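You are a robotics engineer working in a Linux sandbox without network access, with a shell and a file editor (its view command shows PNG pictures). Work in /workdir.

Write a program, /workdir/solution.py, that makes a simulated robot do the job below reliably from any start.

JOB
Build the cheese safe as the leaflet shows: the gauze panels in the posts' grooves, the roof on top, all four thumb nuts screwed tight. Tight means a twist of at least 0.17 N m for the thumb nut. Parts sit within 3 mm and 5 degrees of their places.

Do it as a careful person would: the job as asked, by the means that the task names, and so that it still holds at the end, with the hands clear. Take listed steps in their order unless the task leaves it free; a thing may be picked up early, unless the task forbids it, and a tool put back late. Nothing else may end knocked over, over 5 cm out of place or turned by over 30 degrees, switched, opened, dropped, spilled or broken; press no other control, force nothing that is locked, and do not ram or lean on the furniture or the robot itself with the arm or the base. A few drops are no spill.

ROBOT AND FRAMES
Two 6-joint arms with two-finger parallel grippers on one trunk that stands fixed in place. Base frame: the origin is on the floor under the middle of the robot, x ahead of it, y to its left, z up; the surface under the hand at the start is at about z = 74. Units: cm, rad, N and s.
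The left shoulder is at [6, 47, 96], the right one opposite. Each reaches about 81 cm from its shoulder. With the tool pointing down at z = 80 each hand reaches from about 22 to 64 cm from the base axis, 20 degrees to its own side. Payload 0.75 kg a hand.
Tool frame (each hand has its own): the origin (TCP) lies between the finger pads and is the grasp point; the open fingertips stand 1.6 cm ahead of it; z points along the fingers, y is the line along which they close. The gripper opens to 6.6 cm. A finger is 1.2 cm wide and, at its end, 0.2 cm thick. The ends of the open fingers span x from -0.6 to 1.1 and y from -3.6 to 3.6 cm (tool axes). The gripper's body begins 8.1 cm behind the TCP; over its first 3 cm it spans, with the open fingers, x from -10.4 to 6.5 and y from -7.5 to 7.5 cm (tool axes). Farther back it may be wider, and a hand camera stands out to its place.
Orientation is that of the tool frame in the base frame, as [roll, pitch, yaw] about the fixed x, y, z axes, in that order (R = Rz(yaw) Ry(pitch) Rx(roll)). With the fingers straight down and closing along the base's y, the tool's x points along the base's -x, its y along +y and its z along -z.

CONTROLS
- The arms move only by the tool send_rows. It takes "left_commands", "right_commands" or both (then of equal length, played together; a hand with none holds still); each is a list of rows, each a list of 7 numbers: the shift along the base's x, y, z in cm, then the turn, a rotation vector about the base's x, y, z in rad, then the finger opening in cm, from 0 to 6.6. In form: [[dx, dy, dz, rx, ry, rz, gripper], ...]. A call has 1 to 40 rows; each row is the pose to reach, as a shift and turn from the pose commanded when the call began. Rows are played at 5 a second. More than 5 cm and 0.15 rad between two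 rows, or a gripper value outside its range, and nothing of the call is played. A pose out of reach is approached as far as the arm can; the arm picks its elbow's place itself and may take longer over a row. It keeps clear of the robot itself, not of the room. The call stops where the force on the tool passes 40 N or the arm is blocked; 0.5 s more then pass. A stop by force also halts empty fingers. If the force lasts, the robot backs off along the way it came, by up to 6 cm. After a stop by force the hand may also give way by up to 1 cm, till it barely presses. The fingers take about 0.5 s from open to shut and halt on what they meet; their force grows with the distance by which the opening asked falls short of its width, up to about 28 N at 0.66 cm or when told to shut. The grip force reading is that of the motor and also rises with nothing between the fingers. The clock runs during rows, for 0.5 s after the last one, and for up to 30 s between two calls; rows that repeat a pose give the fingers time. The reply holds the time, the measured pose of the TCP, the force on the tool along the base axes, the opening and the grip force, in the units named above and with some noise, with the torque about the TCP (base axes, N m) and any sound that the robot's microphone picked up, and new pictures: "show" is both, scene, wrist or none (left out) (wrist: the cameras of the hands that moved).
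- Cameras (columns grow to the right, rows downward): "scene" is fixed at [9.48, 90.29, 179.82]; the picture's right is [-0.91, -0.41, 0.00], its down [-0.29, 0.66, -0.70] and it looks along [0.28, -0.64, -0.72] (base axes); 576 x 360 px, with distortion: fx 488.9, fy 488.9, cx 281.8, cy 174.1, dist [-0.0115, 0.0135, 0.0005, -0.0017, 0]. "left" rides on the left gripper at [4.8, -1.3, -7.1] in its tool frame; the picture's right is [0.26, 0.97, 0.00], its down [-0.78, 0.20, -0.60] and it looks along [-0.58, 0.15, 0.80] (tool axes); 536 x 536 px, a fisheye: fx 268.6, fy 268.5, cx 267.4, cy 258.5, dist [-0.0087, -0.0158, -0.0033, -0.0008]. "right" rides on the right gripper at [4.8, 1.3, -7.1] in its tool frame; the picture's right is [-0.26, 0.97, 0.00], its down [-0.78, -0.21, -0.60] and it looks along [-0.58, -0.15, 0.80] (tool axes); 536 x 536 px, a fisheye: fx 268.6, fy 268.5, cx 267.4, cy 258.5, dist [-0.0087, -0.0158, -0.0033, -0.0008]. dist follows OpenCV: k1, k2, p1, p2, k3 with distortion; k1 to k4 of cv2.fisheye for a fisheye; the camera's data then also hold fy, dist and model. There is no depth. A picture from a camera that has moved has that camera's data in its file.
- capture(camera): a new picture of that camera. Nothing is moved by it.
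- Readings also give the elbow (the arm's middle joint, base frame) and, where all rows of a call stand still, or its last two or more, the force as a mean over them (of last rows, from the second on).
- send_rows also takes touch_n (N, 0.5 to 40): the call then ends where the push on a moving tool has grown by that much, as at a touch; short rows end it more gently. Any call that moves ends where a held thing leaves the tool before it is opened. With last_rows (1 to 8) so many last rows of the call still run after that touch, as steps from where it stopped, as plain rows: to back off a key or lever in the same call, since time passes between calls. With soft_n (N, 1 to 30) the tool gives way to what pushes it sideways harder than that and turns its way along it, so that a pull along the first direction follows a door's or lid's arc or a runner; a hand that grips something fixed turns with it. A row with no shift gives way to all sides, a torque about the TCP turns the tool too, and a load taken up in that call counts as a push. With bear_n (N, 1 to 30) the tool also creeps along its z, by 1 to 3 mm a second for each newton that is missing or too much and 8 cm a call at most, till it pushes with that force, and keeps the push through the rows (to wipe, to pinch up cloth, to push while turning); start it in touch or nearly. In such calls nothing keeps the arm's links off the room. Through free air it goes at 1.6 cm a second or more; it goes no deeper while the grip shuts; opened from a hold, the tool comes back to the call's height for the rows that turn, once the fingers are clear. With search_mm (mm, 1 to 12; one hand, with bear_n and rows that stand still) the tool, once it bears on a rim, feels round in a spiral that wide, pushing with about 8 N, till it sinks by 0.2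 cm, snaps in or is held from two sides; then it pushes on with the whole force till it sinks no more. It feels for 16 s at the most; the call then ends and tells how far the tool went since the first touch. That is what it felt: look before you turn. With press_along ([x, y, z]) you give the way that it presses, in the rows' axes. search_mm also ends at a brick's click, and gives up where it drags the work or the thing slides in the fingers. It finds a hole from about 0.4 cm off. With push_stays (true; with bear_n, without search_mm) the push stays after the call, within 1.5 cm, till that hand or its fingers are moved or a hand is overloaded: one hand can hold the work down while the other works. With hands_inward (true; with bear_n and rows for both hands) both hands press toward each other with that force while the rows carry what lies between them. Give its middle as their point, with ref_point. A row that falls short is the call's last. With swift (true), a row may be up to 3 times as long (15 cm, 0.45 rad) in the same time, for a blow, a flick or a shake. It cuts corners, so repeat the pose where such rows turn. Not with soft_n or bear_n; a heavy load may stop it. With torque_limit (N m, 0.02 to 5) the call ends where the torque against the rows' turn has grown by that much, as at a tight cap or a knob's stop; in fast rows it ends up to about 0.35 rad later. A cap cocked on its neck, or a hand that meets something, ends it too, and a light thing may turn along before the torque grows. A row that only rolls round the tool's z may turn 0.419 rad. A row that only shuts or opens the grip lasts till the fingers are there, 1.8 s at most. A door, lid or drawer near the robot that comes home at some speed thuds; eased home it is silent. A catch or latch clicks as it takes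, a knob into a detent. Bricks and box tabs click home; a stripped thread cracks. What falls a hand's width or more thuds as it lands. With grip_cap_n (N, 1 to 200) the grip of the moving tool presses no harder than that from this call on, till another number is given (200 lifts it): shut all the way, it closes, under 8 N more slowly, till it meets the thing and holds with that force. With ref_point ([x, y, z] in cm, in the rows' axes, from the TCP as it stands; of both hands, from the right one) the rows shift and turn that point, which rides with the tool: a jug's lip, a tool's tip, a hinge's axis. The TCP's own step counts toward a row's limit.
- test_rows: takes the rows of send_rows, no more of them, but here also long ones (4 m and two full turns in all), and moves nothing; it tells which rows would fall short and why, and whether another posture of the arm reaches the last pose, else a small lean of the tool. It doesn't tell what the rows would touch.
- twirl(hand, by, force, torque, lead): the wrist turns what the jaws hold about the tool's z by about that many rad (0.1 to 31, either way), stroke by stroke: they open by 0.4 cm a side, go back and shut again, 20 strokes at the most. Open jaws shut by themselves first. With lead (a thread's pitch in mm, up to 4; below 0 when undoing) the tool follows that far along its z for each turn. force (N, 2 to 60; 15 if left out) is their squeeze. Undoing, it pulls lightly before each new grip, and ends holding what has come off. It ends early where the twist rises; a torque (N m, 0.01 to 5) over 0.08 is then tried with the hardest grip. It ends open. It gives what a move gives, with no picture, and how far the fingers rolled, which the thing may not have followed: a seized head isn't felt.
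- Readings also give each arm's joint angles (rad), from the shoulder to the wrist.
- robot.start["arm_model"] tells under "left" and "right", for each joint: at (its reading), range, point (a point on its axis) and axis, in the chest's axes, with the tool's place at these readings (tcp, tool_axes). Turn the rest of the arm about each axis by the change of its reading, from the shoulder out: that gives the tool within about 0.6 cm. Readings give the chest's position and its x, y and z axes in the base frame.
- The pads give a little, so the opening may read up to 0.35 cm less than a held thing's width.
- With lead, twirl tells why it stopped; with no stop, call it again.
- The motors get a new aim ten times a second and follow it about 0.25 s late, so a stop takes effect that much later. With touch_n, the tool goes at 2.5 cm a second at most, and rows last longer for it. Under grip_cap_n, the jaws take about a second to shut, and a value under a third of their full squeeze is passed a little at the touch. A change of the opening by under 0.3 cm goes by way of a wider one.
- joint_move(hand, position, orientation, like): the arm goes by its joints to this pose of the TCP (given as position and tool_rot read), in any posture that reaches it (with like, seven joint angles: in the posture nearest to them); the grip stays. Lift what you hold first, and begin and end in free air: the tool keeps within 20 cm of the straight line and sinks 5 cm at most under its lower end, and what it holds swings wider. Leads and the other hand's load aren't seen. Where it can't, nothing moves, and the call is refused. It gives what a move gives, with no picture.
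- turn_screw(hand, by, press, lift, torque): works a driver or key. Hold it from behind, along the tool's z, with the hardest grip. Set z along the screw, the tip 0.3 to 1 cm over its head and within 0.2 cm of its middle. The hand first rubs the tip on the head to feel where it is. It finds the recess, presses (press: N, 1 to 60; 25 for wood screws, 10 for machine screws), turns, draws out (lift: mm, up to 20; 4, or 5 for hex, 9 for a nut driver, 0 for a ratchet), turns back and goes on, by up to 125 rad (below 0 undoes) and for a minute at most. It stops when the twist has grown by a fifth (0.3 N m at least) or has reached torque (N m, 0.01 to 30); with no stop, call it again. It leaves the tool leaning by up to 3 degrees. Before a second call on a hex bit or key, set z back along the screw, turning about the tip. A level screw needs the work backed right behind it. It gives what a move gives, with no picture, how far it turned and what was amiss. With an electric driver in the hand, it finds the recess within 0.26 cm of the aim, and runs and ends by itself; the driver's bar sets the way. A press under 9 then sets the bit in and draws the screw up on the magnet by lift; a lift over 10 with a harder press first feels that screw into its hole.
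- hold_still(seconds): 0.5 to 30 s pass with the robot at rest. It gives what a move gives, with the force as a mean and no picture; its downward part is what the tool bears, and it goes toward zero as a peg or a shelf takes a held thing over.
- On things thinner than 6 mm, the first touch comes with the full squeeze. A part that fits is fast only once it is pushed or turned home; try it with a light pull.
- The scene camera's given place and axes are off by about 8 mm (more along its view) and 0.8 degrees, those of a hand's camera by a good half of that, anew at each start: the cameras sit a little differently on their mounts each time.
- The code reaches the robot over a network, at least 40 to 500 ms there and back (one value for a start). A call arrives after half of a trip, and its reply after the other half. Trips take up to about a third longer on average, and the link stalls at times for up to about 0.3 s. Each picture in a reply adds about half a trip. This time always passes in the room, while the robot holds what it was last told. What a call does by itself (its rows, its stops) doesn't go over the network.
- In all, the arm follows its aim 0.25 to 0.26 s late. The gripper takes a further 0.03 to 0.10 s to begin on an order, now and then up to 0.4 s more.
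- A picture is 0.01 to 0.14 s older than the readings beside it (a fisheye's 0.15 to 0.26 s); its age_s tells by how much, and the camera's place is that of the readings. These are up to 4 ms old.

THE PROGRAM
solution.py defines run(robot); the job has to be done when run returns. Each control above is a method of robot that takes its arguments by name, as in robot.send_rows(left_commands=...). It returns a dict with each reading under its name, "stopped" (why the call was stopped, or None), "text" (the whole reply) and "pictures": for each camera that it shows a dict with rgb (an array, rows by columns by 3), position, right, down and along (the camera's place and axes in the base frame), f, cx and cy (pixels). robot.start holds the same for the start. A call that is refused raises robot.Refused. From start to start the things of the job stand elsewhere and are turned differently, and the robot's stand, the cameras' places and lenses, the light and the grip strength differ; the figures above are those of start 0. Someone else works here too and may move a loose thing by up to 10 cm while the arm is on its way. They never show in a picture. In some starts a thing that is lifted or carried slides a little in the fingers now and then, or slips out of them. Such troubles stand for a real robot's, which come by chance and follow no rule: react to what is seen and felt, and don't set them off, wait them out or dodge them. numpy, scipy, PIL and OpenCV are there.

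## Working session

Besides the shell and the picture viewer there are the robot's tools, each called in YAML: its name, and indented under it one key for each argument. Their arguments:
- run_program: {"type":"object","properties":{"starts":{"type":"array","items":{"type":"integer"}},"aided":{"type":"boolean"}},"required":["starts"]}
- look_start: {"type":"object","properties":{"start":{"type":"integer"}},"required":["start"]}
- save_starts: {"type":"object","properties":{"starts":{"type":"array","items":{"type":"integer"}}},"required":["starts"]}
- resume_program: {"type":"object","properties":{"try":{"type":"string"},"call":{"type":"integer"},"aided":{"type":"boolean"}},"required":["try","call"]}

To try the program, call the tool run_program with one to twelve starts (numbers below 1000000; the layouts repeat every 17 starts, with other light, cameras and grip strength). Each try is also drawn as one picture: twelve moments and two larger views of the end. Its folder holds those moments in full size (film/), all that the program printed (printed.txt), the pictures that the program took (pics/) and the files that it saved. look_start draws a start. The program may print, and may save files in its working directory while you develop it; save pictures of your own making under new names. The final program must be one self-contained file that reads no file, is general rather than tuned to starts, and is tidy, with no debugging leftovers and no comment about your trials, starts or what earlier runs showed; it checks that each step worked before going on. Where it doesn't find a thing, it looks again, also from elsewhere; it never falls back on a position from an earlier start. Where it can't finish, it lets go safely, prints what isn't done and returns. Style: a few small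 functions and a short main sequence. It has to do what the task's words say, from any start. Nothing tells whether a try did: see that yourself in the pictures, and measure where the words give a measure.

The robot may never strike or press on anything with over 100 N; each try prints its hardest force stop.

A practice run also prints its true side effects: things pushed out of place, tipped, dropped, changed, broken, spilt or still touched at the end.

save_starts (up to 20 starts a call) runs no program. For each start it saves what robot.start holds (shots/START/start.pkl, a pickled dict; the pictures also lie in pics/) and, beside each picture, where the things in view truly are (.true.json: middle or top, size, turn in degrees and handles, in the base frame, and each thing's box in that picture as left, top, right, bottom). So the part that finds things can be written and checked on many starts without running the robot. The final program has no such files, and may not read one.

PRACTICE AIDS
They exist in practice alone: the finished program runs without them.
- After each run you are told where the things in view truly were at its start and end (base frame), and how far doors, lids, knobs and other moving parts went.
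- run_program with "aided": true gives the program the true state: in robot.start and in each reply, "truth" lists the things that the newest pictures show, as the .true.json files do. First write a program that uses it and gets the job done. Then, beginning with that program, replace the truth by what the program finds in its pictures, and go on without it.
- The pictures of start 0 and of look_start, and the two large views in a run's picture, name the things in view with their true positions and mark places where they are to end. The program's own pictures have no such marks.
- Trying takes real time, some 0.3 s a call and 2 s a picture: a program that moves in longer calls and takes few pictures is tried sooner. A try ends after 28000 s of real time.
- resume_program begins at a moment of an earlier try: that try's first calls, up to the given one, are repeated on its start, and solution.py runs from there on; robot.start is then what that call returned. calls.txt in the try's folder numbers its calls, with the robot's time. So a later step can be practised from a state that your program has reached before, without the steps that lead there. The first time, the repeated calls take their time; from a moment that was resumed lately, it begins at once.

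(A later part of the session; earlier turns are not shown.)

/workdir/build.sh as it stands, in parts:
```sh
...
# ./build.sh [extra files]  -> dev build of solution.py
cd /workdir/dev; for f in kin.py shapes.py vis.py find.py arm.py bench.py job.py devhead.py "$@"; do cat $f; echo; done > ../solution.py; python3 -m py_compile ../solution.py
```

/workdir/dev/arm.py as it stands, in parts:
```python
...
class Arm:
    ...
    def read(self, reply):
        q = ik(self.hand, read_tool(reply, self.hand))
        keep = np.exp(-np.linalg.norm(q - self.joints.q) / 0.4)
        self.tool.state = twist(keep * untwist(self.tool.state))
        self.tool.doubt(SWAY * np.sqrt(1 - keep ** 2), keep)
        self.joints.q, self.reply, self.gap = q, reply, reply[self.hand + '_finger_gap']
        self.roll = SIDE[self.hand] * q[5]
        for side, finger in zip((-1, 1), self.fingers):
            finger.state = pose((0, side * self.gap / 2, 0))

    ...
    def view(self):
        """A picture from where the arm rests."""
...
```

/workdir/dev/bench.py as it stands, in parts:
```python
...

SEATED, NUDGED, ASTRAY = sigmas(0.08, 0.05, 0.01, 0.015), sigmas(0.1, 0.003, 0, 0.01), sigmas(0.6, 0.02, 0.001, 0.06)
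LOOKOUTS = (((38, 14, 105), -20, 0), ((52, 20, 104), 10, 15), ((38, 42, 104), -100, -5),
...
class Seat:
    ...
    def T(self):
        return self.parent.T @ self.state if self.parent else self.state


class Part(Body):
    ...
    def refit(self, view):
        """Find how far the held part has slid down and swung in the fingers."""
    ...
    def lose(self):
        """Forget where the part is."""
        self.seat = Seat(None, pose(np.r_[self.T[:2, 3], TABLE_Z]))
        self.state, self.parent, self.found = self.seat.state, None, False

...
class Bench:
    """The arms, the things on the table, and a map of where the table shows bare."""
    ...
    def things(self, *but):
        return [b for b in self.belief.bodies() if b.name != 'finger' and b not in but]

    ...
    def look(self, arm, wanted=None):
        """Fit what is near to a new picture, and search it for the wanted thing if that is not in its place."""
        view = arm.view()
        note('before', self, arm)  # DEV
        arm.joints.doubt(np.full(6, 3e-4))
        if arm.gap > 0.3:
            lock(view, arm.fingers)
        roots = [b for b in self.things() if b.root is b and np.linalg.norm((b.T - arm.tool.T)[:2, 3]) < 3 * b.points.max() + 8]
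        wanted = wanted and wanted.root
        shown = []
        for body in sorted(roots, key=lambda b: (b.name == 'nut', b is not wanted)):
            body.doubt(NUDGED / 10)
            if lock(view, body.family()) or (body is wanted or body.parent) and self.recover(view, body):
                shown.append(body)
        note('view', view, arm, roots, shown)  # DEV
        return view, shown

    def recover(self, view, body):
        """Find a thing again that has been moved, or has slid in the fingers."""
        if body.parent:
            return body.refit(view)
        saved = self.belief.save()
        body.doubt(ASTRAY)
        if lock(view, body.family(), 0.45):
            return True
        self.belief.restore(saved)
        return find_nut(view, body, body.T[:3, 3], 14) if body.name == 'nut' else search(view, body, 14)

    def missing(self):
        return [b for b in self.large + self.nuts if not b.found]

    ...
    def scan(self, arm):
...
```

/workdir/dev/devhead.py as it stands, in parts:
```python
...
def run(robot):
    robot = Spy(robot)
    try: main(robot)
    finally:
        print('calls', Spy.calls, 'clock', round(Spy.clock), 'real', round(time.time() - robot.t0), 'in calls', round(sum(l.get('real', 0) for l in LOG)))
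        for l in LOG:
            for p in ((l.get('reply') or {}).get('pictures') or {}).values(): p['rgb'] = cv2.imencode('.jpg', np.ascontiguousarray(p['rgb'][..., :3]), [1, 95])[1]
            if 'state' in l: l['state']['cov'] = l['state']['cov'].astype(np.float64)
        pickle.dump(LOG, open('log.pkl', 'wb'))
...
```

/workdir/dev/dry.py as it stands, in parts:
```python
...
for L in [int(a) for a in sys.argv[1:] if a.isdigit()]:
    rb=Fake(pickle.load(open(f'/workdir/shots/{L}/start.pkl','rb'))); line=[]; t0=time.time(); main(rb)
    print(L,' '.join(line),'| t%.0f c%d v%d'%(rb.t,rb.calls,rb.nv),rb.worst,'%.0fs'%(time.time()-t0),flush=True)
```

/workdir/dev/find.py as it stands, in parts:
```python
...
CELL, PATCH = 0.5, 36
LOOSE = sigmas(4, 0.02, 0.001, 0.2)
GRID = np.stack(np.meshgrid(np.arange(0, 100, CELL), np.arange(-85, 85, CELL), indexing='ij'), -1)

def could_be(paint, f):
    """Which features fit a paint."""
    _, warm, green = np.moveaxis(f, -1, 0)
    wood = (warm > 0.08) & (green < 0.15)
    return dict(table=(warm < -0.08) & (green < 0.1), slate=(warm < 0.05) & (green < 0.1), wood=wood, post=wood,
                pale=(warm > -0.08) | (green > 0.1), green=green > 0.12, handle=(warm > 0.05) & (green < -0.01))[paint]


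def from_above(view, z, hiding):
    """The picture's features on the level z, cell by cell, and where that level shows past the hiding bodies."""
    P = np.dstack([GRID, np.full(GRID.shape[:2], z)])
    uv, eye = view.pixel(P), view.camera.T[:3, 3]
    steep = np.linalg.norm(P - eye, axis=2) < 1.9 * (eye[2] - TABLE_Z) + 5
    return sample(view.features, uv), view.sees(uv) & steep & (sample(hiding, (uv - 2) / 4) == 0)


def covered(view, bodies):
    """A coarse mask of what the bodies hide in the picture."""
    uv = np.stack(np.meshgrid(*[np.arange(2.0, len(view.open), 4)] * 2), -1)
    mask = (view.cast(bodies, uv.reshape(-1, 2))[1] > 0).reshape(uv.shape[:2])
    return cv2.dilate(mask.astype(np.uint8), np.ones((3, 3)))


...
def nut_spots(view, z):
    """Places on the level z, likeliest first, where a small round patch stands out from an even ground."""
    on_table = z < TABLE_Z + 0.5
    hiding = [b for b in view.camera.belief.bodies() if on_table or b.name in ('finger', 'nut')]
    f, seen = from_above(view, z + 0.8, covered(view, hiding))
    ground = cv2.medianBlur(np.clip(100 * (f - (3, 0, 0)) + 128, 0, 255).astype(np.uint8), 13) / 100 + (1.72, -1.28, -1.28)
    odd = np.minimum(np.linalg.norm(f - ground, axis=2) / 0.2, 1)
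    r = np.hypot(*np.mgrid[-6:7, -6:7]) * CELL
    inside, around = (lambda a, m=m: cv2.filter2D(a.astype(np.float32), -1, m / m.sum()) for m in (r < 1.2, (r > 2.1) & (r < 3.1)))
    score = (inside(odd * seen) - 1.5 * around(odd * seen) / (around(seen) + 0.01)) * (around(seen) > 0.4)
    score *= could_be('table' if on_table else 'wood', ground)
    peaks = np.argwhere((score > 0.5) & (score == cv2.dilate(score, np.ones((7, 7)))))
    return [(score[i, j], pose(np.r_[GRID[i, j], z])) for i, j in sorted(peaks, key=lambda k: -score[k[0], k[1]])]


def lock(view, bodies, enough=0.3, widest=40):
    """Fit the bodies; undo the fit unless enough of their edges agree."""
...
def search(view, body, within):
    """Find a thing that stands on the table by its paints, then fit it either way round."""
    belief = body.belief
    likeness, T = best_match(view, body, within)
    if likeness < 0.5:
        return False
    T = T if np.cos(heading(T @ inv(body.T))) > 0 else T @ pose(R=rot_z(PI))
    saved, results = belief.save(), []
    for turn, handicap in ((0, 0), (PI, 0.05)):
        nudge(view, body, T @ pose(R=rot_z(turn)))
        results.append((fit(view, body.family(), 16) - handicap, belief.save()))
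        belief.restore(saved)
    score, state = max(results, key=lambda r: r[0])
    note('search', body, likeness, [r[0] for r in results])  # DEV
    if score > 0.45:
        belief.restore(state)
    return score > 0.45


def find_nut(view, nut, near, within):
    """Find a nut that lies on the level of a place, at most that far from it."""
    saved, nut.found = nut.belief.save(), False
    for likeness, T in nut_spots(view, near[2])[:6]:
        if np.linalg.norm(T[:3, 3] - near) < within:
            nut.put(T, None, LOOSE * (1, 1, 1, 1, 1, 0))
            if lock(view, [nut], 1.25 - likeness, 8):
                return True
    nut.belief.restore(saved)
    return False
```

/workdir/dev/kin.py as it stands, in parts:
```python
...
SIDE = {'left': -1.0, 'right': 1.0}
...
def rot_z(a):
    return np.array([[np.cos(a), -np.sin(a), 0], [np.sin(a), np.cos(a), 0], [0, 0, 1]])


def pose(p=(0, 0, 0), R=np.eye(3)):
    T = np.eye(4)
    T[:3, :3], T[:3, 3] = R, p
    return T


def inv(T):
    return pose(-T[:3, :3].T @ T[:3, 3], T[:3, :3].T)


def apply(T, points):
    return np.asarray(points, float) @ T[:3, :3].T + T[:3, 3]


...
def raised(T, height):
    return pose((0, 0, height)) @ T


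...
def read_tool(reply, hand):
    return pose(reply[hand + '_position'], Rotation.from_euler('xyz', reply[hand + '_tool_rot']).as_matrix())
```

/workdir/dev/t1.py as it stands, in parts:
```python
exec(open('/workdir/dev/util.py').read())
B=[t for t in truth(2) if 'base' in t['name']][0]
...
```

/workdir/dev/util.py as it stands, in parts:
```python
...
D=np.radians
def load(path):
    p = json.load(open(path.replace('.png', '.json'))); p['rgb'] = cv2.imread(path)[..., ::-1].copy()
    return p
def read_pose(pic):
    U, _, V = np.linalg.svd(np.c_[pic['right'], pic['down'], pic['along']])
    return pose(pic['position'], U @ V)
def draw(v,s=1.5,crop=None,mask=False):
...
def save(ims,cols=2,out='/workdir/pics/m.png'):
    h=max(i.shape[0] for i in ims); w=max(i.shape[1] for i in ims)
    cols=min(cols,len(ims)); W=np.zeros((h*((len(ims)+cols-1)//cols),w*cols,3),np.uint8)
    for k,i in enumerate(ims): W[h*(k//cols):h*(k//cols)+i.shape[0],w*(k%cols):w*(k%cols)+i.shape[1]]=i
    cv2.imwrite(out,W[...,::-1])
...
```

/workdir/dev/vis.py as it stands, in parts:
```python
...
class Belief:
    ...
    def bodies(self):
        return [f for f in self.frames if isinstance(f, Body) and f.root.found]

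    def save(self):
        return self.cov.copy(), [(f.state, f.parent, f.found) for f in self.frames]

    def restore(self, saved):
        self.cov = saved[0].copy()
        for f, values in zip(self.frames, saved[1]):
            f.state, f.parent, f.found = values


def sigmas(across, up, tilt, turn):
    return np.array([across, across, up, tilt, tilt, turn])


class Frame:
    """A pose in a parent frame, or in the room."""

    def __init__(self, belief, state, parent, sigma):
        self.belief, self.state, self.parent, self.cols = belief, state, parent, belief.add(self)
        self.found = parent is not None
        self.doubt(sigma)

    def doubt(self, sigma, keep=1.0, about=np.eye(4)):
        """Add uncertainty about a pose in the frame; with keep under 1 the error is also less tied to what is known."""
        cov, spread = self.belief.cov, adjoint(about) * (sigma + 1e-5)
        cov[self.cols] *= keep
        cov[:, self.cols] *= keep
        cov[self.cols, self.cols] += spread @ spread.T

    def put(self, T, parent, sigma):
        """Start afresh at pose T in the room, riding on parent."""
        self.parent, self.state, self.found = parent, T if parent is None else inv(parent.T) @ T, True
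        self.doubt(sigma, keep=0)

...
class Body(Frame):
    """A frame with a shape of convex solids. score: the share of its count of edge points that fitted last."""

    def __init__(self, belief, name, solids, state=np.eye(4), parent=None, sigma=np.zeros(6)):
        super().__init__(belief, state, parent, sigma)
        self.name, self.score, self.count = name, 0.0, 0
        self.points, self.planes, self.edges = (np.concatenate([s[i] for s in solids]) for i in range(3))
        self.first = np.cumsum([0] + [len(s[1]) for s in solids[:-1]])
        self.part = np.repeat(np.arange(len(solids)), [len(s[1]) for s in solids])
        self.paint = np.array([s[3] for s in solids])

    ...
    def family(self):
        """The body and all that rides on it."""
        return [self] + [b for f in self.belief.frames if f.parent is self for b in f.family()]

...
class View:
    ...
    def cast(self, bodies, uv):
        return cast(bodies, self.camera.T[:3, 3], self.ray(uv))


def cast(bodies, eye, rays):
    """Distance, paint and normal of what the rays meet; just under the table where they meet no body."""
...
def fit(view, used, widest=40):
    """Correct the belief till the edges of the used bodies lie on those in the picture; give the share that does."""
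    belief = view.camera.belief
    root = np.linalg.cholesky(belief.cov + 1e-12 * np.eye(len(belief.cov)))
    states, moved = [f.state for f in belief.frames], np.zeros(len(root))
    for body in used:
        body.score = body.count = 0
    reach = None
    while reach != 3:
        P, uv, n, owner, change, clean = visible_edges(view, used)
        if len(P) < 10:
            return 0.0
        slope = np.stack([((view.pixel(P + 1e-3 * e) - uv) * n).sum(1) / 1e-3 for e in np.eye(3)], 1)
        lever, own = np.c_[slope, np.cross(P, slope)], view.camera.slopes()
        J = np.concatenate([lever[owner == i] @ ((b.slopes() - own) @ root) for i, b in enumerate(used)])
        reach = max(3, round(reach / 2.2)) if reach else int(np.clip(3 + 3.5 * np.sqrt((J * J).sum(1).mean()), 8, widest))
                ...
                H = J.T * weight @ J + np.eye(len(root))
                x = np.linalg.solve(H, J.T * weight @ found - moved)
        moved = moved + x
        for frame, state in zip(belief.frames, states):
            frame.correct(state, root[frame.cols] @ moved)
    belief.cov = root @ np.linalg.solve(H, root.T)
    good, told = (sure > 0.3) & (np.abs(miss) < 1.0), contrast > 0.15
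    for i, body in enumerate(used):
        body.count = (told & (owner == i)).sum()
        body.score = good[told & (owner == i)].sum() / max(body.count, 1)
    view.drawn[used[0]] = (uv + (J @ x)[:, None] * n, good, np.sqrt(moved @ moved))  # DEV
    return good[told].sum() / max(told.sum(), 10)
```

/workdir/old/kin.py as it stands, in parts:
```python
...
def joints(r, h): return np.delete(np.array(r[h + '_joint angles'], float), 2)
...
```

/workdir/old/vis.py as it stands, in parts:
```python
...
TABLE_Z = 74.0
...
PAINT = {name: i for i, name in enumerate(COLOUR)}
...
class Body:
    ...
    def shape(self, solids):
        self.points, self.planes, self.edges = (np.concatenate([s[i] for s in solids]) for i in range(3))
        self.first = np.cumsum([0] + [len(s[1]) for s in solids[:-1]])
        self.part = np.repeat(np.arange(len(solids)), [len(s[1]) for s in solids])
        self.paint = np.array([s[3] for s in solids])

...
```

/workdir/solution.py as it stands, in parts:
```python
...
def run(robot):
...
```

View /workdir/pics/m.png

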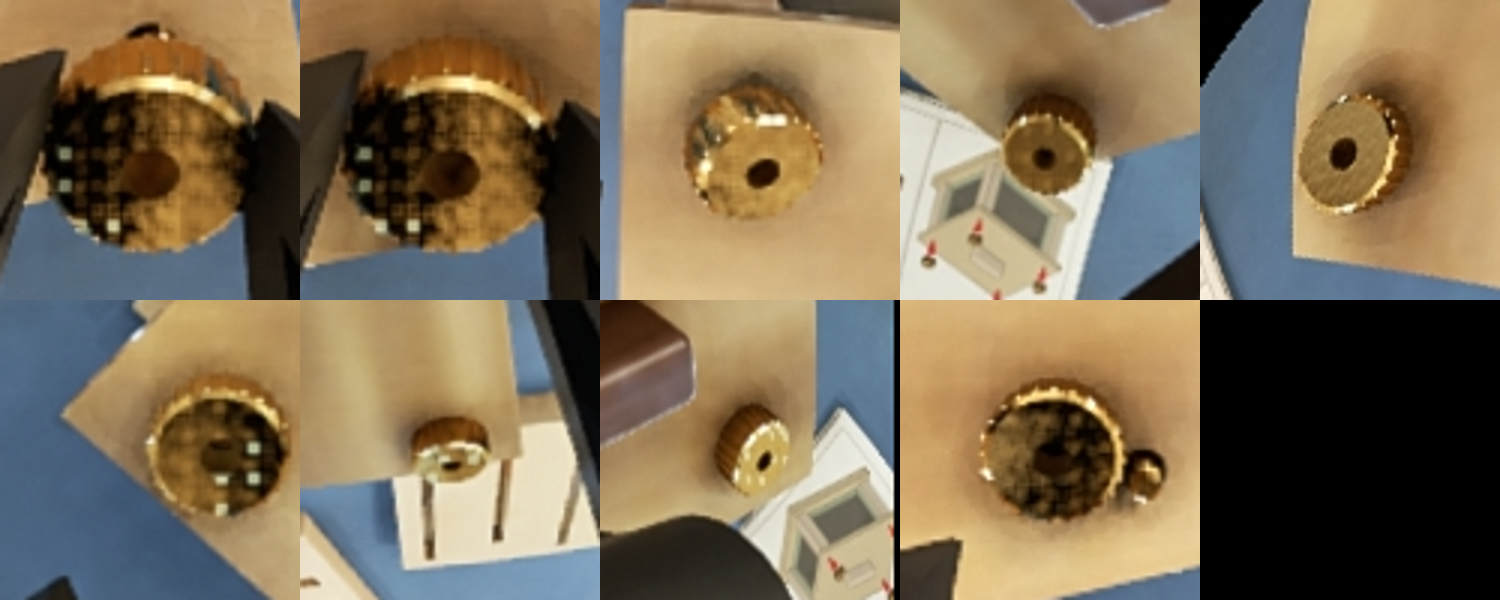

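```bash
cd /workdir; cat dev/util.py; ls runs/*/log.pkl; cat runs/034_start110/pics/400_left.json; cat dev/t24.py 2>/dev/null; cat dev/t22.py; ls shots | head -30
```

```text
import os
os.environ['OMP_NUM_THREADS']=os.environ['OPENBLAS_NUM_THREADS']='1'
import json, pickle, glob, sys, time
import numpy as np
np.set_printoptions(precision=3,suppress=True,linewidth=200)
for _f in ('kin','shapes','vis','find','arm','bench','job'):
    if os.path.exists(f'/workdir/dev/{_f}.py'): exec(compile(open(f'/workdir/dev/{_f}.py').read(),f'/workdir/dev/{_f}.py','exec'))
D=np.radians
def load(path):
    p = json.load(open(path.replace('.png', '.json'))); p['rgb'] = cv2.imread(path)[..., ::-1].copy()
    return p
def read_pose(pic):
    U, _, V = np.linalg.svd(np.c_[pic['right'], pic['down'], pic['along']])
    return pose(pic['position'], U @ V)
def draw(v,s=1.5,crop=None,mask=False):
    im=v.rgb.astype(np.uint8).copy()
    if mask:
        vv,u=np.indices((268,268))*2.; f=(v.cast(v.camera.belief.bodies(),np.c_[u.ravel(),vv.ravel()])[1]==PAINT['finger']).reshape(268,268)
        f=cv2.resize(f.astype(np.uint8),(536,536))|~v.open
        e=cv2.morphologyEx(f.astype(np.uint8),cv2.MORPH_GRADIENT,np.ones((2,2),np.uint8))>0; im[e]=(200,0,200)
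    im=cv2.resize(im,None,fx=s,fy=s,interpolation=cv2.INTER_CUBIC)
    for uv,good,_ in v.drawn.values():
        for p,g in zip(uv,good): cv2.circle(im,np.int32(((p+.5)*s-.5)*16),12,(0,255,0) if g else (255,0,0),-1,cv2.LINE_AA,4)
    if crop: im=im[int(crop[1]*s):int(crop[3]*s),int(crop[0]*s):int(crop[2]*s)]
    return im
def save(ims,cols=2,out='/workdir/pics/m.png'):
    h=max(i.shape[0] for i in ims); w=max(i.shape[1] for i in ims)
    cols=min(cols,len(ims)); W=np.zeros((h*((len(ims)+cols-1)//cols),w*cols,3),np.uint8)
    for k,i in enumerate(ims): W[h*(k//cols):h*(k//cols)+i.shape[0],w*(k%cols):w*(k%cols)+i.shape[1]]=i
    cv2.imwrite(out,W[...,::-1])
def truth(s): return json.load(open(f'/workdir/shots/{s%17}/pics/000_scene.true.json'))['things']
def tpose(t,dz=0): return pose(np.array(t['centre'])+[0,0,dz],rot_z(D(t['yaw'])))

class Replay:
    def __init__(s,start): s.start=start
    class Refused(Exception): pass
def logged(run): return [l for l in pickle.load(open(glob.glob(f'/workdir/runs/{run}')[0]+'/log.pkl','rb')) if l['kind']=='call']
def note(*a): pass
runs/002_start0/log.pkl
runs/004_start3/log.pkl
runs/005_start19/log.pkl
runs/006_start19/log.pkl
runs/007_start9/log.pkl
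runs/009_start9/log.pkl
runs/010_start9/log.pkl
runs/011_start7/log.pkl
runs/012_start34/log.pkl
runs/012_start35/log.pkl
runs/012_start36/log.pkl
runs/012_start37/log.pkl
runs/012_start38/log.pkl
runs/012_start39/log.pkl
runs/012_start40/log.pkl
runs/012_start41/log.pkl
runs/012_start42/log.pkl
runs/013_start43/log.pkl
runs/013_start44/log.pkl
runs/013_start45/log.pkl
runs/013_start46/log.pkl
runs/013_start47/log.pkl
runs/013_start48/log.pkl
runs/013_start49/log.pkl
runs/013_start50/log.pkl
runs/014_start52/log.pkl
runs/015_start52/log.pkl
runs/016_start52/log.pkl
runs/024_start69/log.pkl
runs/025_start69/log.pkl
runs/026_start69/log.pkl
runs/027_start69/log.pkl
runs/032_start70/log.pkl
runs/033_start70/log.pkl
runs/033_start71/log.pkl
runs/033_start72/log.pkl
runs/033_start73/log.pkl
{"position": [37.95, 15.41, 101.47], "right": [0.4915, 0.8699, -0.0415], "down": [0.7092, -0.3722, 0.5989], "along": [0.5054, -0.3238, -0.7998], "f": 268.6, "cx": 267.4, "cy": 258.5, "fy": 268.5, "dist": [-0.0087, -0.0158, -0.0033, -0.0008], "model": "fisheye", "age_s": 0.208}exec(open('/workdir/dev/t20.py').read().split("if __name__")[0])
def ring(w,z,n=16): return disc(0,0,w,(z,z+1),'knurl',n)[0][::2]
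cases=[(l,r) for run in ('020_start60','022_start60') for l,r in looks(run) if l['call']>(97 if run[2]=='0' else 72)][::2]
rng=np.random.default_rng(1)
for d,top,ch,mir in eval(sys.argv[1]):
    MIRRORS=[PAINT[m] for m in mir]
    NUT=[solid(np.r_[ring(d,0),ring(d,1.2-ch),ring(top-.02,1.2)],'knurl'),disc(0,0,top,(1.1,1.205),'brass',16),disc(0,0,.62,(.6,1.21),'hole')]
    res={'hand':[],'table':[],'roof':[]}; conv={'hand':[],'table':[],'roof':[]}; rng=np.random.default_rng(1)
    for l,r in cases:
        b,arm=setup(l,r)
        for n in b.nuts: n.score=n.count=0
        v,_=b.look(arm)
        for n in b.nuts:
            if n.count>45:
                k='hand' if n is arm.held else 'table' if n.parent is None else 'roof'; res[k].append(n.score)
                S=b.belief.save(); T=n.T
                for j in range(2):
                    b.belief.restore(S)
                    if k=='hand': n.loosen(.4,.05); n.state=pose(rng.normal(size=3)*(.35,0,.35))@n.state
                    else: n.doubt(sigmas(.4,0,0,0)); n.state=n.state@pose(rng.normal(size=3)*(.35,.35,0))
                    fit(v,[n]); conv[k].append(np.linalg.norm((n.T-T)[:3,3]))
                b.belief.restore(S)
    print(d,top,ch,mir,{k:(len(v),np.round(np.percentile(v,(10,50,90)),2).tolist(),np.round(np.percentile(conv[k],(50,90,100)),2).tolist()) for k,v in res.items()},flush=True)
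0
1
10
11
12
13
14
15
16
2
3
4
5
6
7
8
9
```

```bash
cd /workdir; cp -r dev old/dev_1330; cat > dev/h1.py <<'EOF'
# replay harness from the pictures of a tidy run
exec(open('/workdir/dev/util.py').read())
class Rb:
    def __init__(s,start): s.start=start
def make(run):
    L=int(run.split('start')[1])%17; st=pickle.load(open(f'/workdir/shots/{L}/start.pkl','rb'))
    b=Bench(Rb(st)); b.run=run
    b.mount={h:inv(read_tool(st,h))@read_pose(st['pictures'][h]) for h in SIDE}
    b.files=[f.split('/')[-1][:-4] for f in sorted(glob.glob(f'/workdir/runs/{run}/pics/*.png')) if '000_' not in f]
    return b
def at(b,name,gap=6.6):
    h=name.split('_')[1]; arm=b.arms[h=='right']; p=load(f'/workdir/runs/{b.run}/pics/{name}.png'); T=read_pose(p)@inv(b.mount[h])
    arm.read({h+'_position':T[:3,3],h+'_tool_rot':Rotation.from_matrix(T[:3,:3]).as_euler('xyz'),h+'_finger_gap':gap,'pictures':{h:p}})
    return arm
def surveyed(run):
    b=make(run)
    for n in b.files[:6]: b.scan(at(b,n))
    return b
def finished(b,x,y,yaw):
    b.base.put(pose((x,y,76),rot_z(D(yaw))),None,ASTRAY)
    for p,s in zip(b.posts,b.sockets): p.put(s.T,b.base,SEATED); p.seat=s
    for p,s in zip([b.panels[k] for k in (1,0,3,2)],b.grooves): p.put(s.T,b.base,SEATED); p.seat=s
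    b.roof.put(b.crown.T,b.base,SEATED); b.roof.seat=b.crown
    for p,s in zip(b.nuts,b.studs): p.put(raised(s.T,-0.6),b.base,sigmas(.12,.02,.001,0)); p.seat=s
EOF
cat > dev/t30.py <<'EOF'
exec(open('/workdir/dev/h1.py').read())
b=surveyed('034_start114'); print([ (x.name,x.found,x.T[:2,3],round(x.score,2)) for x in b.large])
ims=[]
f0=fit
def fit(v,u,w=40):
    r=f0(v,u,w); print('   fit',u[0].name,'%.2f'%r,u[0].T[:2,3]); return r
for n in ('137_right','138_right','142_right'):
    v,sh=b.look(at(b,n,3.5),b.roof); print(n,b.roof in sh,b.roof.T[:3,3],b.roof.score,b.roof.count); ims.append(draw(v,1))
save(ims,3)
EOF
time python3 dev/t30.py; grep -h -o 'LOST([a-z ]*:[0-9.]*/[0-9]*' runs/03[01]*/trace.txt runs/02[89]*/trace.txt | sed 's/:.*//' | sort | uniq -c; for w in roof base 'post holder' 'panel holder' nut; do echo $w; grep -h -o " ($w:[0-9.]*/[0-9]*" runs/03[01]*/trace.txt runs/02[89]*/trace.txt | sed 's/.*://' | awk -F/ '$2>30{print $1}' | python3 -c "
import sys,numpy as np; a=np.array([float(x) for x in sys.stdin]); print(len(a),np.percentile(a,(0,2,10,25,50,90)))"; done
```

```text
[('base', True, array([40.431,  7.09 ]), np.float64(1.0)), ('panel holder', True, array([43.319, 32.382]), np.float64(0.95)), ('roof', True, array([ 39.769, -32.42 ]), np.float64(0.99)), ('post holder', False, array([0., 0.]), np.float64(0.43))]
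   fit finger 0.98 [ 41.397 -32.973]
   fit roof 0.01 [ 39.769 -32.421]
   fit roof 0.64 [ 41.64 -33.14]
   fit base 0.00 [40.454  7.129]
137_right True [ 41.64  -33.14   74.014] 0.635593220338983 118
   fit finger 0.99 [ 43.174 -33.839]
   fit roof 0.60 [ 41.645 -33.139]
138_right True [ 41.645 -33.139  74.014] 0.5967741935483871 124
   fit finger 0.99 [ 43.369 -33.912]
   fit roof 0.59 [ 41.662 -33.141]
142_right True [ 41.662 -33.141  74.015] 0.5934959349593496 123
     18 LOST(nut
      2 LOST(panel
     10 LOST(panel holder
     14 LOST(post
      8 LOST(post holder
      7 LOST(roof
roof
397 [0.32  0.38  0.576 0.8   0.93  1.   ]
base
789 [0.     0.1504 0.49   0.69   0.83   0.98  ]
post holder
344 [0.5    0.6586 0.84   0.92   0.97   1.    ]
panel holder
503 [0.2    0.5004 0.76   0.91   0.97   1.    ]
nut
375 [0.34 0.52 0.62 0.68 0.74 0.86]
real	0m6.714s
user	0m6.523s
sys	0m0.112s
```

```bash
cd /workdir; python3 - <<'EOF'
def sub(f,old,new):
    p='/workdir/dev/'+f; s=open(p).read(); assert s.count(old)==1,(f,old,s.count(old)); open(p,'w').write(s.replace(old,new))
# scores are part of the belief
sub('vis.py',"[(f.state, f.parent, f.found) for f in self.frames]","[(f.state, f.parent, f.found, f.score) for f in self.frames]")
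sub('vis.py',"f.state, f.parent, f.found = values","f.state, f.parent, f.found, f.score = values")
sub('vis.py','''    """A pose in a parent frame, or in the room."""
''','''    """A pose in a parent frame, or in the room. score: the share of its edge points that fitted the last picture."""
''')
sub('vis.py',"        self.found = parent is not None\n","        self.found, self.score = parent is not None, 0.0\n")
sub('vis.py','''    """A frame with a shape of convex solids. score: the share of its count of edge points that fitted last."""''','''    """A frame with a shape of convex solids."""''')
sub('vis.py',"        self.name, self.score, self.count = name, 0.0, 0\n","        self.name = name\n        self.count = 0  # DEV\n")
sub('vis.py',"""    for body in used:
        body.score = body.count = 0
""","")
sub('vis.py',"""        body.count = (told & (owner == i)).sum()
        body.score = good[told & (owner == i)].sum() / max(body.count, 1)
""","""        body.count = (told & (owner == i)).sum()  # DEV
        body.score = good[told & (owner == i)].sum() / max((told & (owner == i)).sum(), 1)
""")
sub('find.py',"LOOSE = sigmas(4, 0.02, 0.001, 0.2)\n","ASTRAY, LOOSE = sigmas(0.6, 0.02, 0.001, 0.06), sigmas(4, 0.02, 0.001, 0.2)\n")
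sub('bench.py',"SEATED, NUDGED, ASTRAY = sigmas(0.08, 0.05, 0.01, 0.015), sigmas(0.1, 0.003, 0, 0.01), sigmas(0.6, 0.02, 0.001, 0.06)","SEATED, NUDGED = sigmas(0.08, 0.05, 0.01, 0.015), sigmas(0.1, 0.003, 0, 0.01)")
sub('find.py','''def covered(view, bodies):
    """A coarse mask of what the bodies hide in the picture."""
    uv = np.stack(np.meshgrid(*[np.arange(2.0, len(view.open), 4)] * 2), -1)
    mask = (view.cast(bodies, uv.reshape(-1, 2))[1] > 0).reshape(uv.shape[:2])
''','''def covered(view, bodies, ground='table'):
    """A coarse mask of where, with these bodies, the picture shows another paint than the ground's."""
    uv = np.stack(np.meshgrid(*[np.arange(2.0, len(view.open), 4)] * 2), -1)
    mask = (view.cast(bodies, uv.reshape(-1, 2))[1] != PAINT[ground]).reshape(uv.shape[:2])
''')
sub('find.py','''    on_table = z < TABLE_Z + 0.5
    hiding = [b for b in view.camera.belief.bodies() if on_table or b.name in ('finger', 'nut')]
    f, seen = from_above(view, z + 0.8, covered(view, hiding))
''','''    paint = 'table' if z < TABLE_Z + 0.5 else 'wood'
    f, seen = from_above(view, z + 0.8, covered(view, view.camera.belief.bodies(), paint))
    if paint == 'wood' and seen.any():
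        f[~seen] = np.median(f[seen], 0)
''')
sub('find.py',"could_be('table' if on_table else 'wood', ground)","could_be(paint, ground)")
sub('find.py','''    """Find a thing that stands on the table by its paints, then fit it either way round."""''','''    """Find a thing that stands on the table by its paints, then fit it either way round. Gives the fit's score, or 0."""''')
sub('find.py','''    if likeness < 0.5:
        return False
''','''    if likeness < 0.5:
        return 0.0
''')
sub('find.py','''    if score > 0.45:
        belief.restore(state)
    return score > 0.45
''','''    if score < 0.45:
        return 0.0
    belief.restore(state)
    return score
''')
sub('find.py','''at most that far from it."""
    saved, nut''','''at most that far from it. Gives the fit's score, or 0."""
    saved, nut''')
sub('find.py','''                return True
    nut.belief.restore(saved)
    return False
''','''                return nut.score
    nut.belief.restore(saved)
    return 0.0


def follow(view, body):
    """Fit a thing that may have been moved: where it was, or else near there or all round if that is clearly better."""
    def there():
        return fit(view, body.family())

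    def near():
        body.doubt(ASTRAY)
        return there()

    def around():
        return find_nut(view, body, body.T[:3, 3], 14) if body.name == 'nut' else search(view, body, 14)

    saved = body.belief.save()
    best, state = 0.3, saved
    for attempt, handicap in ((there, 0), (near, 0.15), (around, 0.18)):
        score = attempt() - handicap if best < 0.75 else 0
        if score > best:
            best, state = score, body.belief.save()
        body.belief.restore(saved)
    body.belief.restore(state)
    return state is not saved
''')
sub('bench.py','''        arm.joints.doubt(np.full(6, 3e-4))
''','''        arm.joints.doubt(np.full(6, 3e-4))
        for body in self.things():
            body.score = 0.0
            body.count = 0  # DEV
''')
sub('bench.py','''            if lock(view, body.family()) or (body is wanted or body.parent) and self.recover(view, body):
''','''            if follow(view, body) if body is wanted else lock(view, body.family()) or body.parent and body.refit(view):
''')
s=open('/workdir/dev/bench.py').read(); a=s.index("    def recover("); b=s.index("    def missing("); open('/workdir/dev/bench.py','w').write(s[:a]+s[b:])
EOF
python3 dev/t30.py
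cat > dev/t31.py <<'EOF'
exec(open('/workdir/dev/h1.py').read())
b=surveyed('034_start110'); finished(b,33.8,7.1,72)
for n in ('279_left','281_right','328_right','329_right'):
    v,sh=b.look(at(b,n,3.95),b.base); print(n,len(sh),b.base.T[:2,3],['%.2f'%x.score for x in b.nuts])
nut=b.nuts[1]; print(nut.T[:3,3]); ims=[]
for n in b.files[b.files.index('398_right'):]:
    arm=at(b,n,3.95 if n<'429' or 'right' in n else 6.6)
    v,sh=b.look(arm,b.base); s0=nut.score; S=b.belief.save()
    nut.lose(); lv=apply(b.roof.T,(0,0,1)); sp=nut_spots(v,lv[2])
    r=find_nut(v,nut,lv,14)
    print(n,b.base in sh,'on stud %.2f'%s0,[(round(float(s),2),T[:2,3]) for s,T in sp],'%.2f'%r,nut.T[:2,3] if r else '')
    b.belief.restore(S)
EOF
python3 dev/t31.py
```

```text
[('base', True, array([40.431,  7.09 ]), np.float64(1.0)), ('panel holder', True, array([43.319, 32.382]), np.float64(0.95)), ('roof', True, array([ 39.769, -32.42 ]), np.float64(0.99)), ('post holder', False, array([0., 0.]), 0.0)]
   fit finger 0.98 [ 41.397 -32.973]
   fit roof 0.01 [ 39.769 -32.421]
   fit roof 0.64 [ 41.64 -33.14]
   fit base 0.00 [40.454  7.129]
137_right True [ 41.64  -33.14   74.014] 0.635593220338983 118
   fit finger 0.99 [ 43.174 -33.839]
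   fit roof 0.60 [ 41.645 -33.139]
   fit roof 0.60 [ 41.637 -33.138]
138_right True [ 41.645 -33.139  74.014] 0.5967741935483871 124
   fit finger 0.99 [ 43.369 -33.912]
   fit roof 0.59 [ 41.662 -33.141]
   fit roof 0.59 [ 41.668 -33.148]
142_right True [ 41.662 -33.141  74.015] 0.5934959349593496 124
279_left 2 [33.594  7.346] ['0.00', '0.32', '0.79', '0.00']
281_right 1 [33.533  7.207] ['0.51', '0.00', '0.00', '0.71']
328_right 1 [33.845  7.251] ['0.36', '0.00', '0.00', '0.27']
329_right 1 [33.619  7.175] ['0.41', '0.00', '0.77', '0.42']
[42.351 13.484 86.811]
398_right True on stud 0.00 [] 0.00 
400_left True on stud 0.24 [(0.58, array([40.5, 12.5]))] 0.84 [41.078 12.303]
405_left True on stud 0.07 [(0.57, array([41., 12.]))] 0.80 [41.058 12.072]
406_left True on stud 0.10 [(0.55, array([41., 12.]))] 0.77 [41.061 12.089]
407_left True on stud 0.04 [(0.55, array([41., 12.]))] 0.73 [41.078 12.088]
411_left True on stud 0.17 [(0.59, array([41., 12.]))] 0.73 [41.098 11.753]
412_left True on stud 0.14 [(0.61, array([41., 12.]))] 0.71 [41.112 11.738]
416_left True on stud 0.17 [(0.6, array([41., 12.]))] 0.00 
417_left True on stud 0.14 [(0.62, array([41., 12.]))] 0.64 [41.368 12.23 ]
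421_left True on stud 0.16 [(0.67, array([41.5, 11.5]))] 0.82 [41.614 11.385]
422_left True on stud 0.15 [(0.56, array([41.5, 12. ]))] 0.00 
426_left True on stud 0.13 [(0.6, array([42. , 11.5]))] 0.82 [42.044 11.344]
428_left True on stud 0.29 [(0.64, array([42. , 11.5]))] 0.80 [42.029 11.372]
429_left True on stud 0.33 [(0.63, array([42. , 11.5]))] 0.81 [42.043 11.375]
430_left True on stud 0.31 [(0.61, array([42. , 11.5]))] 0.86 [42.045 11.369]
431_left True on stud 0.22 [(0.68, array([41.5, 11.5]))] 0.82 [42.067 11.367]
432_left True on stud 0.00 [] 0.00 
433_left True on stud 0.49 [] 0.00 
435_right True on stud 0.00 [] 0.00 
436_right False on stud 0.00 [] 0.00 
437_right False on stud 0.00 [] 0.00 
439_left False on stud 0.00 [] 0.00 
440_left True on stud 0.30 [(0.54, array([41., 12.]))] 0.00 
441_left True on stud 0.33 [] 0.00 
444_right False on stud 0.00 [] 0.00 
445_right True on stud 0.26 [] 0.00 
446_right True on stud 0.03 [] 0.00 
```

```bash
cd /workdir; cat > dev/ed.py <<'EOF'
def sub(f,old,new):
    p='/workdir/dev/'+f; s=open(p).read(); assert s.count(old)==1,(f,old,s.count(old)); open(p,'w').write(s.replace(old,new))
def between(f,start,end,new):
    p='/workdir/dev/'+f; s=open(p).read(); a=s.index(start); b=s.index(end,a); open(p,'w').write(s[:a]+new+s[b:])
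EOF
python3 - <<'EOF'
exec(open('/workdir/dev/ed.py').read())
sub('find.py',"    if likeness < 0.5:\n","    if likeness < (0.2 if body.found else 0.5):\n")
sub('find.py',"""    score = (inside(odd * seen) - 1.5 * around(odd * seen) / (around(seen) + 0.01)) * (around(seen) > 0.4)
    score *= could_be(paint, ground)
""","""    score = inside(odd * seen) - 1.5 * around(odd * seen) / (around(seen) + 0.01) + 0.2 * (paint == 'wood')
    score *= could_be(paint, ground) & (around(seen) > 0.4)
""")
sub('find.py',"lock(view, [nut], 1.25 - likeness, 8)","lock(view, [nut], max(1.25 - likeness, 0.5 * (near[2] > TABLE_Z + 0.5)), 8)")
EOF
python3 dev/t30.py; python3 dev/t31.py | cut -c1-220
```

```text
[('base', True, array([40.431,  7.09 ]), np.float64(1.0)), ('panel holder', True, array([43.319, 32.382]), np.float64(0.95)), ('roof', True, array([ 39.769, -32.42 ]), np.float64(0.99)), ('post holder', False, array([0., 0.]), 0.0)]
   fit finger 0.98 [ 41.397 -32.973]
   fit roof 0.01 [ 39.769 -32.421]
   fit roof 0.64 [ 41.64 -33.14]
   fit roof 1.00 [ 38.711 -40.516]
   fit roof 1.00 [ 38.711 -40.516]
   fit base 0.00 [40.438  7.116]
137_right True [ 38.711 -40.516  74.01 ] 1.0 178
   fit finger 0.99 [ 43.255 -33.878]
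   fit roof 1.00 [ 38.717 -40.518]
138_right True [ 38.717 -40.518  74.01 ] 1.0 176
   fit finger 0.99 [ 43.451 -33.952]
   fit roof 1.00 [ 38.723 -40.525]
142_right True [ 38.723 -40.525  74.011] 1.0 176
279_left 2 [33.594  7.346] ['0.00', '0.32', '0.79', '0.00']
281_right 1 [33.533  7.207] ['0.51', '0.00', '0.00', '0.71']
328_right 1 [33.845  7.251] ['0.36', '0.00', '0.00', '0.27']
329_right 1 [33.619  7.175] ['0.41', '0.00', '0.77', '0.42']
[42.351 13.484 86.811]
398_right True on stud 0.00 [] 0.00 
400_left True on stud 0.24 [(0.78, array([40.5, 12.5]))] 0.84 [41.078 12.303]
405_left True on stud 0.07 [(0.77, array([41., 12.]))] 0.80 [41.058 12.072]
406_left True on stud 0.10 [(0.75, array([41., 12.]))] 0.77 [41.061 12.089]
407_left True on stud 0.04 [(0.75, array([41., 12.]))] 0.73 [41.078 12.088]
411_left True on stud 0.17 [(0.79, array([41., 12.]))] 0.73 [41.098 11.753]
412_left True on stud 0.14 [(0.81, array([41., 12.]))] 0.71 [41.112 11.738]
416_left True on stud 0.17 [(0.8, array([41., 12.]))] 0.00 
417_left True on stud 0.14 [(0.82, array([41., 12.])), (0.5, array([37.5, 15.5]))] 0.64 [41.368 12.23 ]
421_left True on stud 0.16 [(0.87, array([41.5, 11.5]))] 0.82 [41.614 11.385]
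422_left True on stud 0.15 [(0.76, array([41.5, 12. ]))] 0.57 [41.862 11.174]
426_left True on stud 0.13 [(0.8, array([42. , 11.5]))] 0.82 [42.044 11.344]
428_left True on stud 0.29 [(0.84, array([42. , 11.5]))] 0.80 [42.029 11.372]
429_left True on stud 0.33 [(0.83, array([42. , 11.5]))] 0.81 [42.043 11.375]
430_left True on stud 0.31 [(0.81, array([42. , 11.5]))] 0.86 [42.045 11.369]
431_left True on stud 0.22 [(0.88, array([41.5, 11.5]))] 0.82 [42.067 11.367]
432_left True on stud 0.00 [] 0.00 
433_left True on stud 0.49 [(0.62, array([41.5, 11.5]))] 0.00 
435_right True on stud 0.00 [] 0.00 
436_right False on stud 0.00 [] 0.00 
437_right False on stud 0.00 [(0.5, array([36.5,  2.5]))] 0.00 
439_left False on stud 0.00 [] 0.00 
440_left True on stud 0.30 [(0.74, array([41., 12.]))] 0.00 
441_left True on stud 0.33 [] 0.00 
444_right False on stud 0.00 [] 0.00 
445_right True on stud 0.26 [(0.64, array([41., 10.]))] 0.00 
446_right True on stud 0.03 [(0.53, array([41.5, 11. ]))] 0.00 
```

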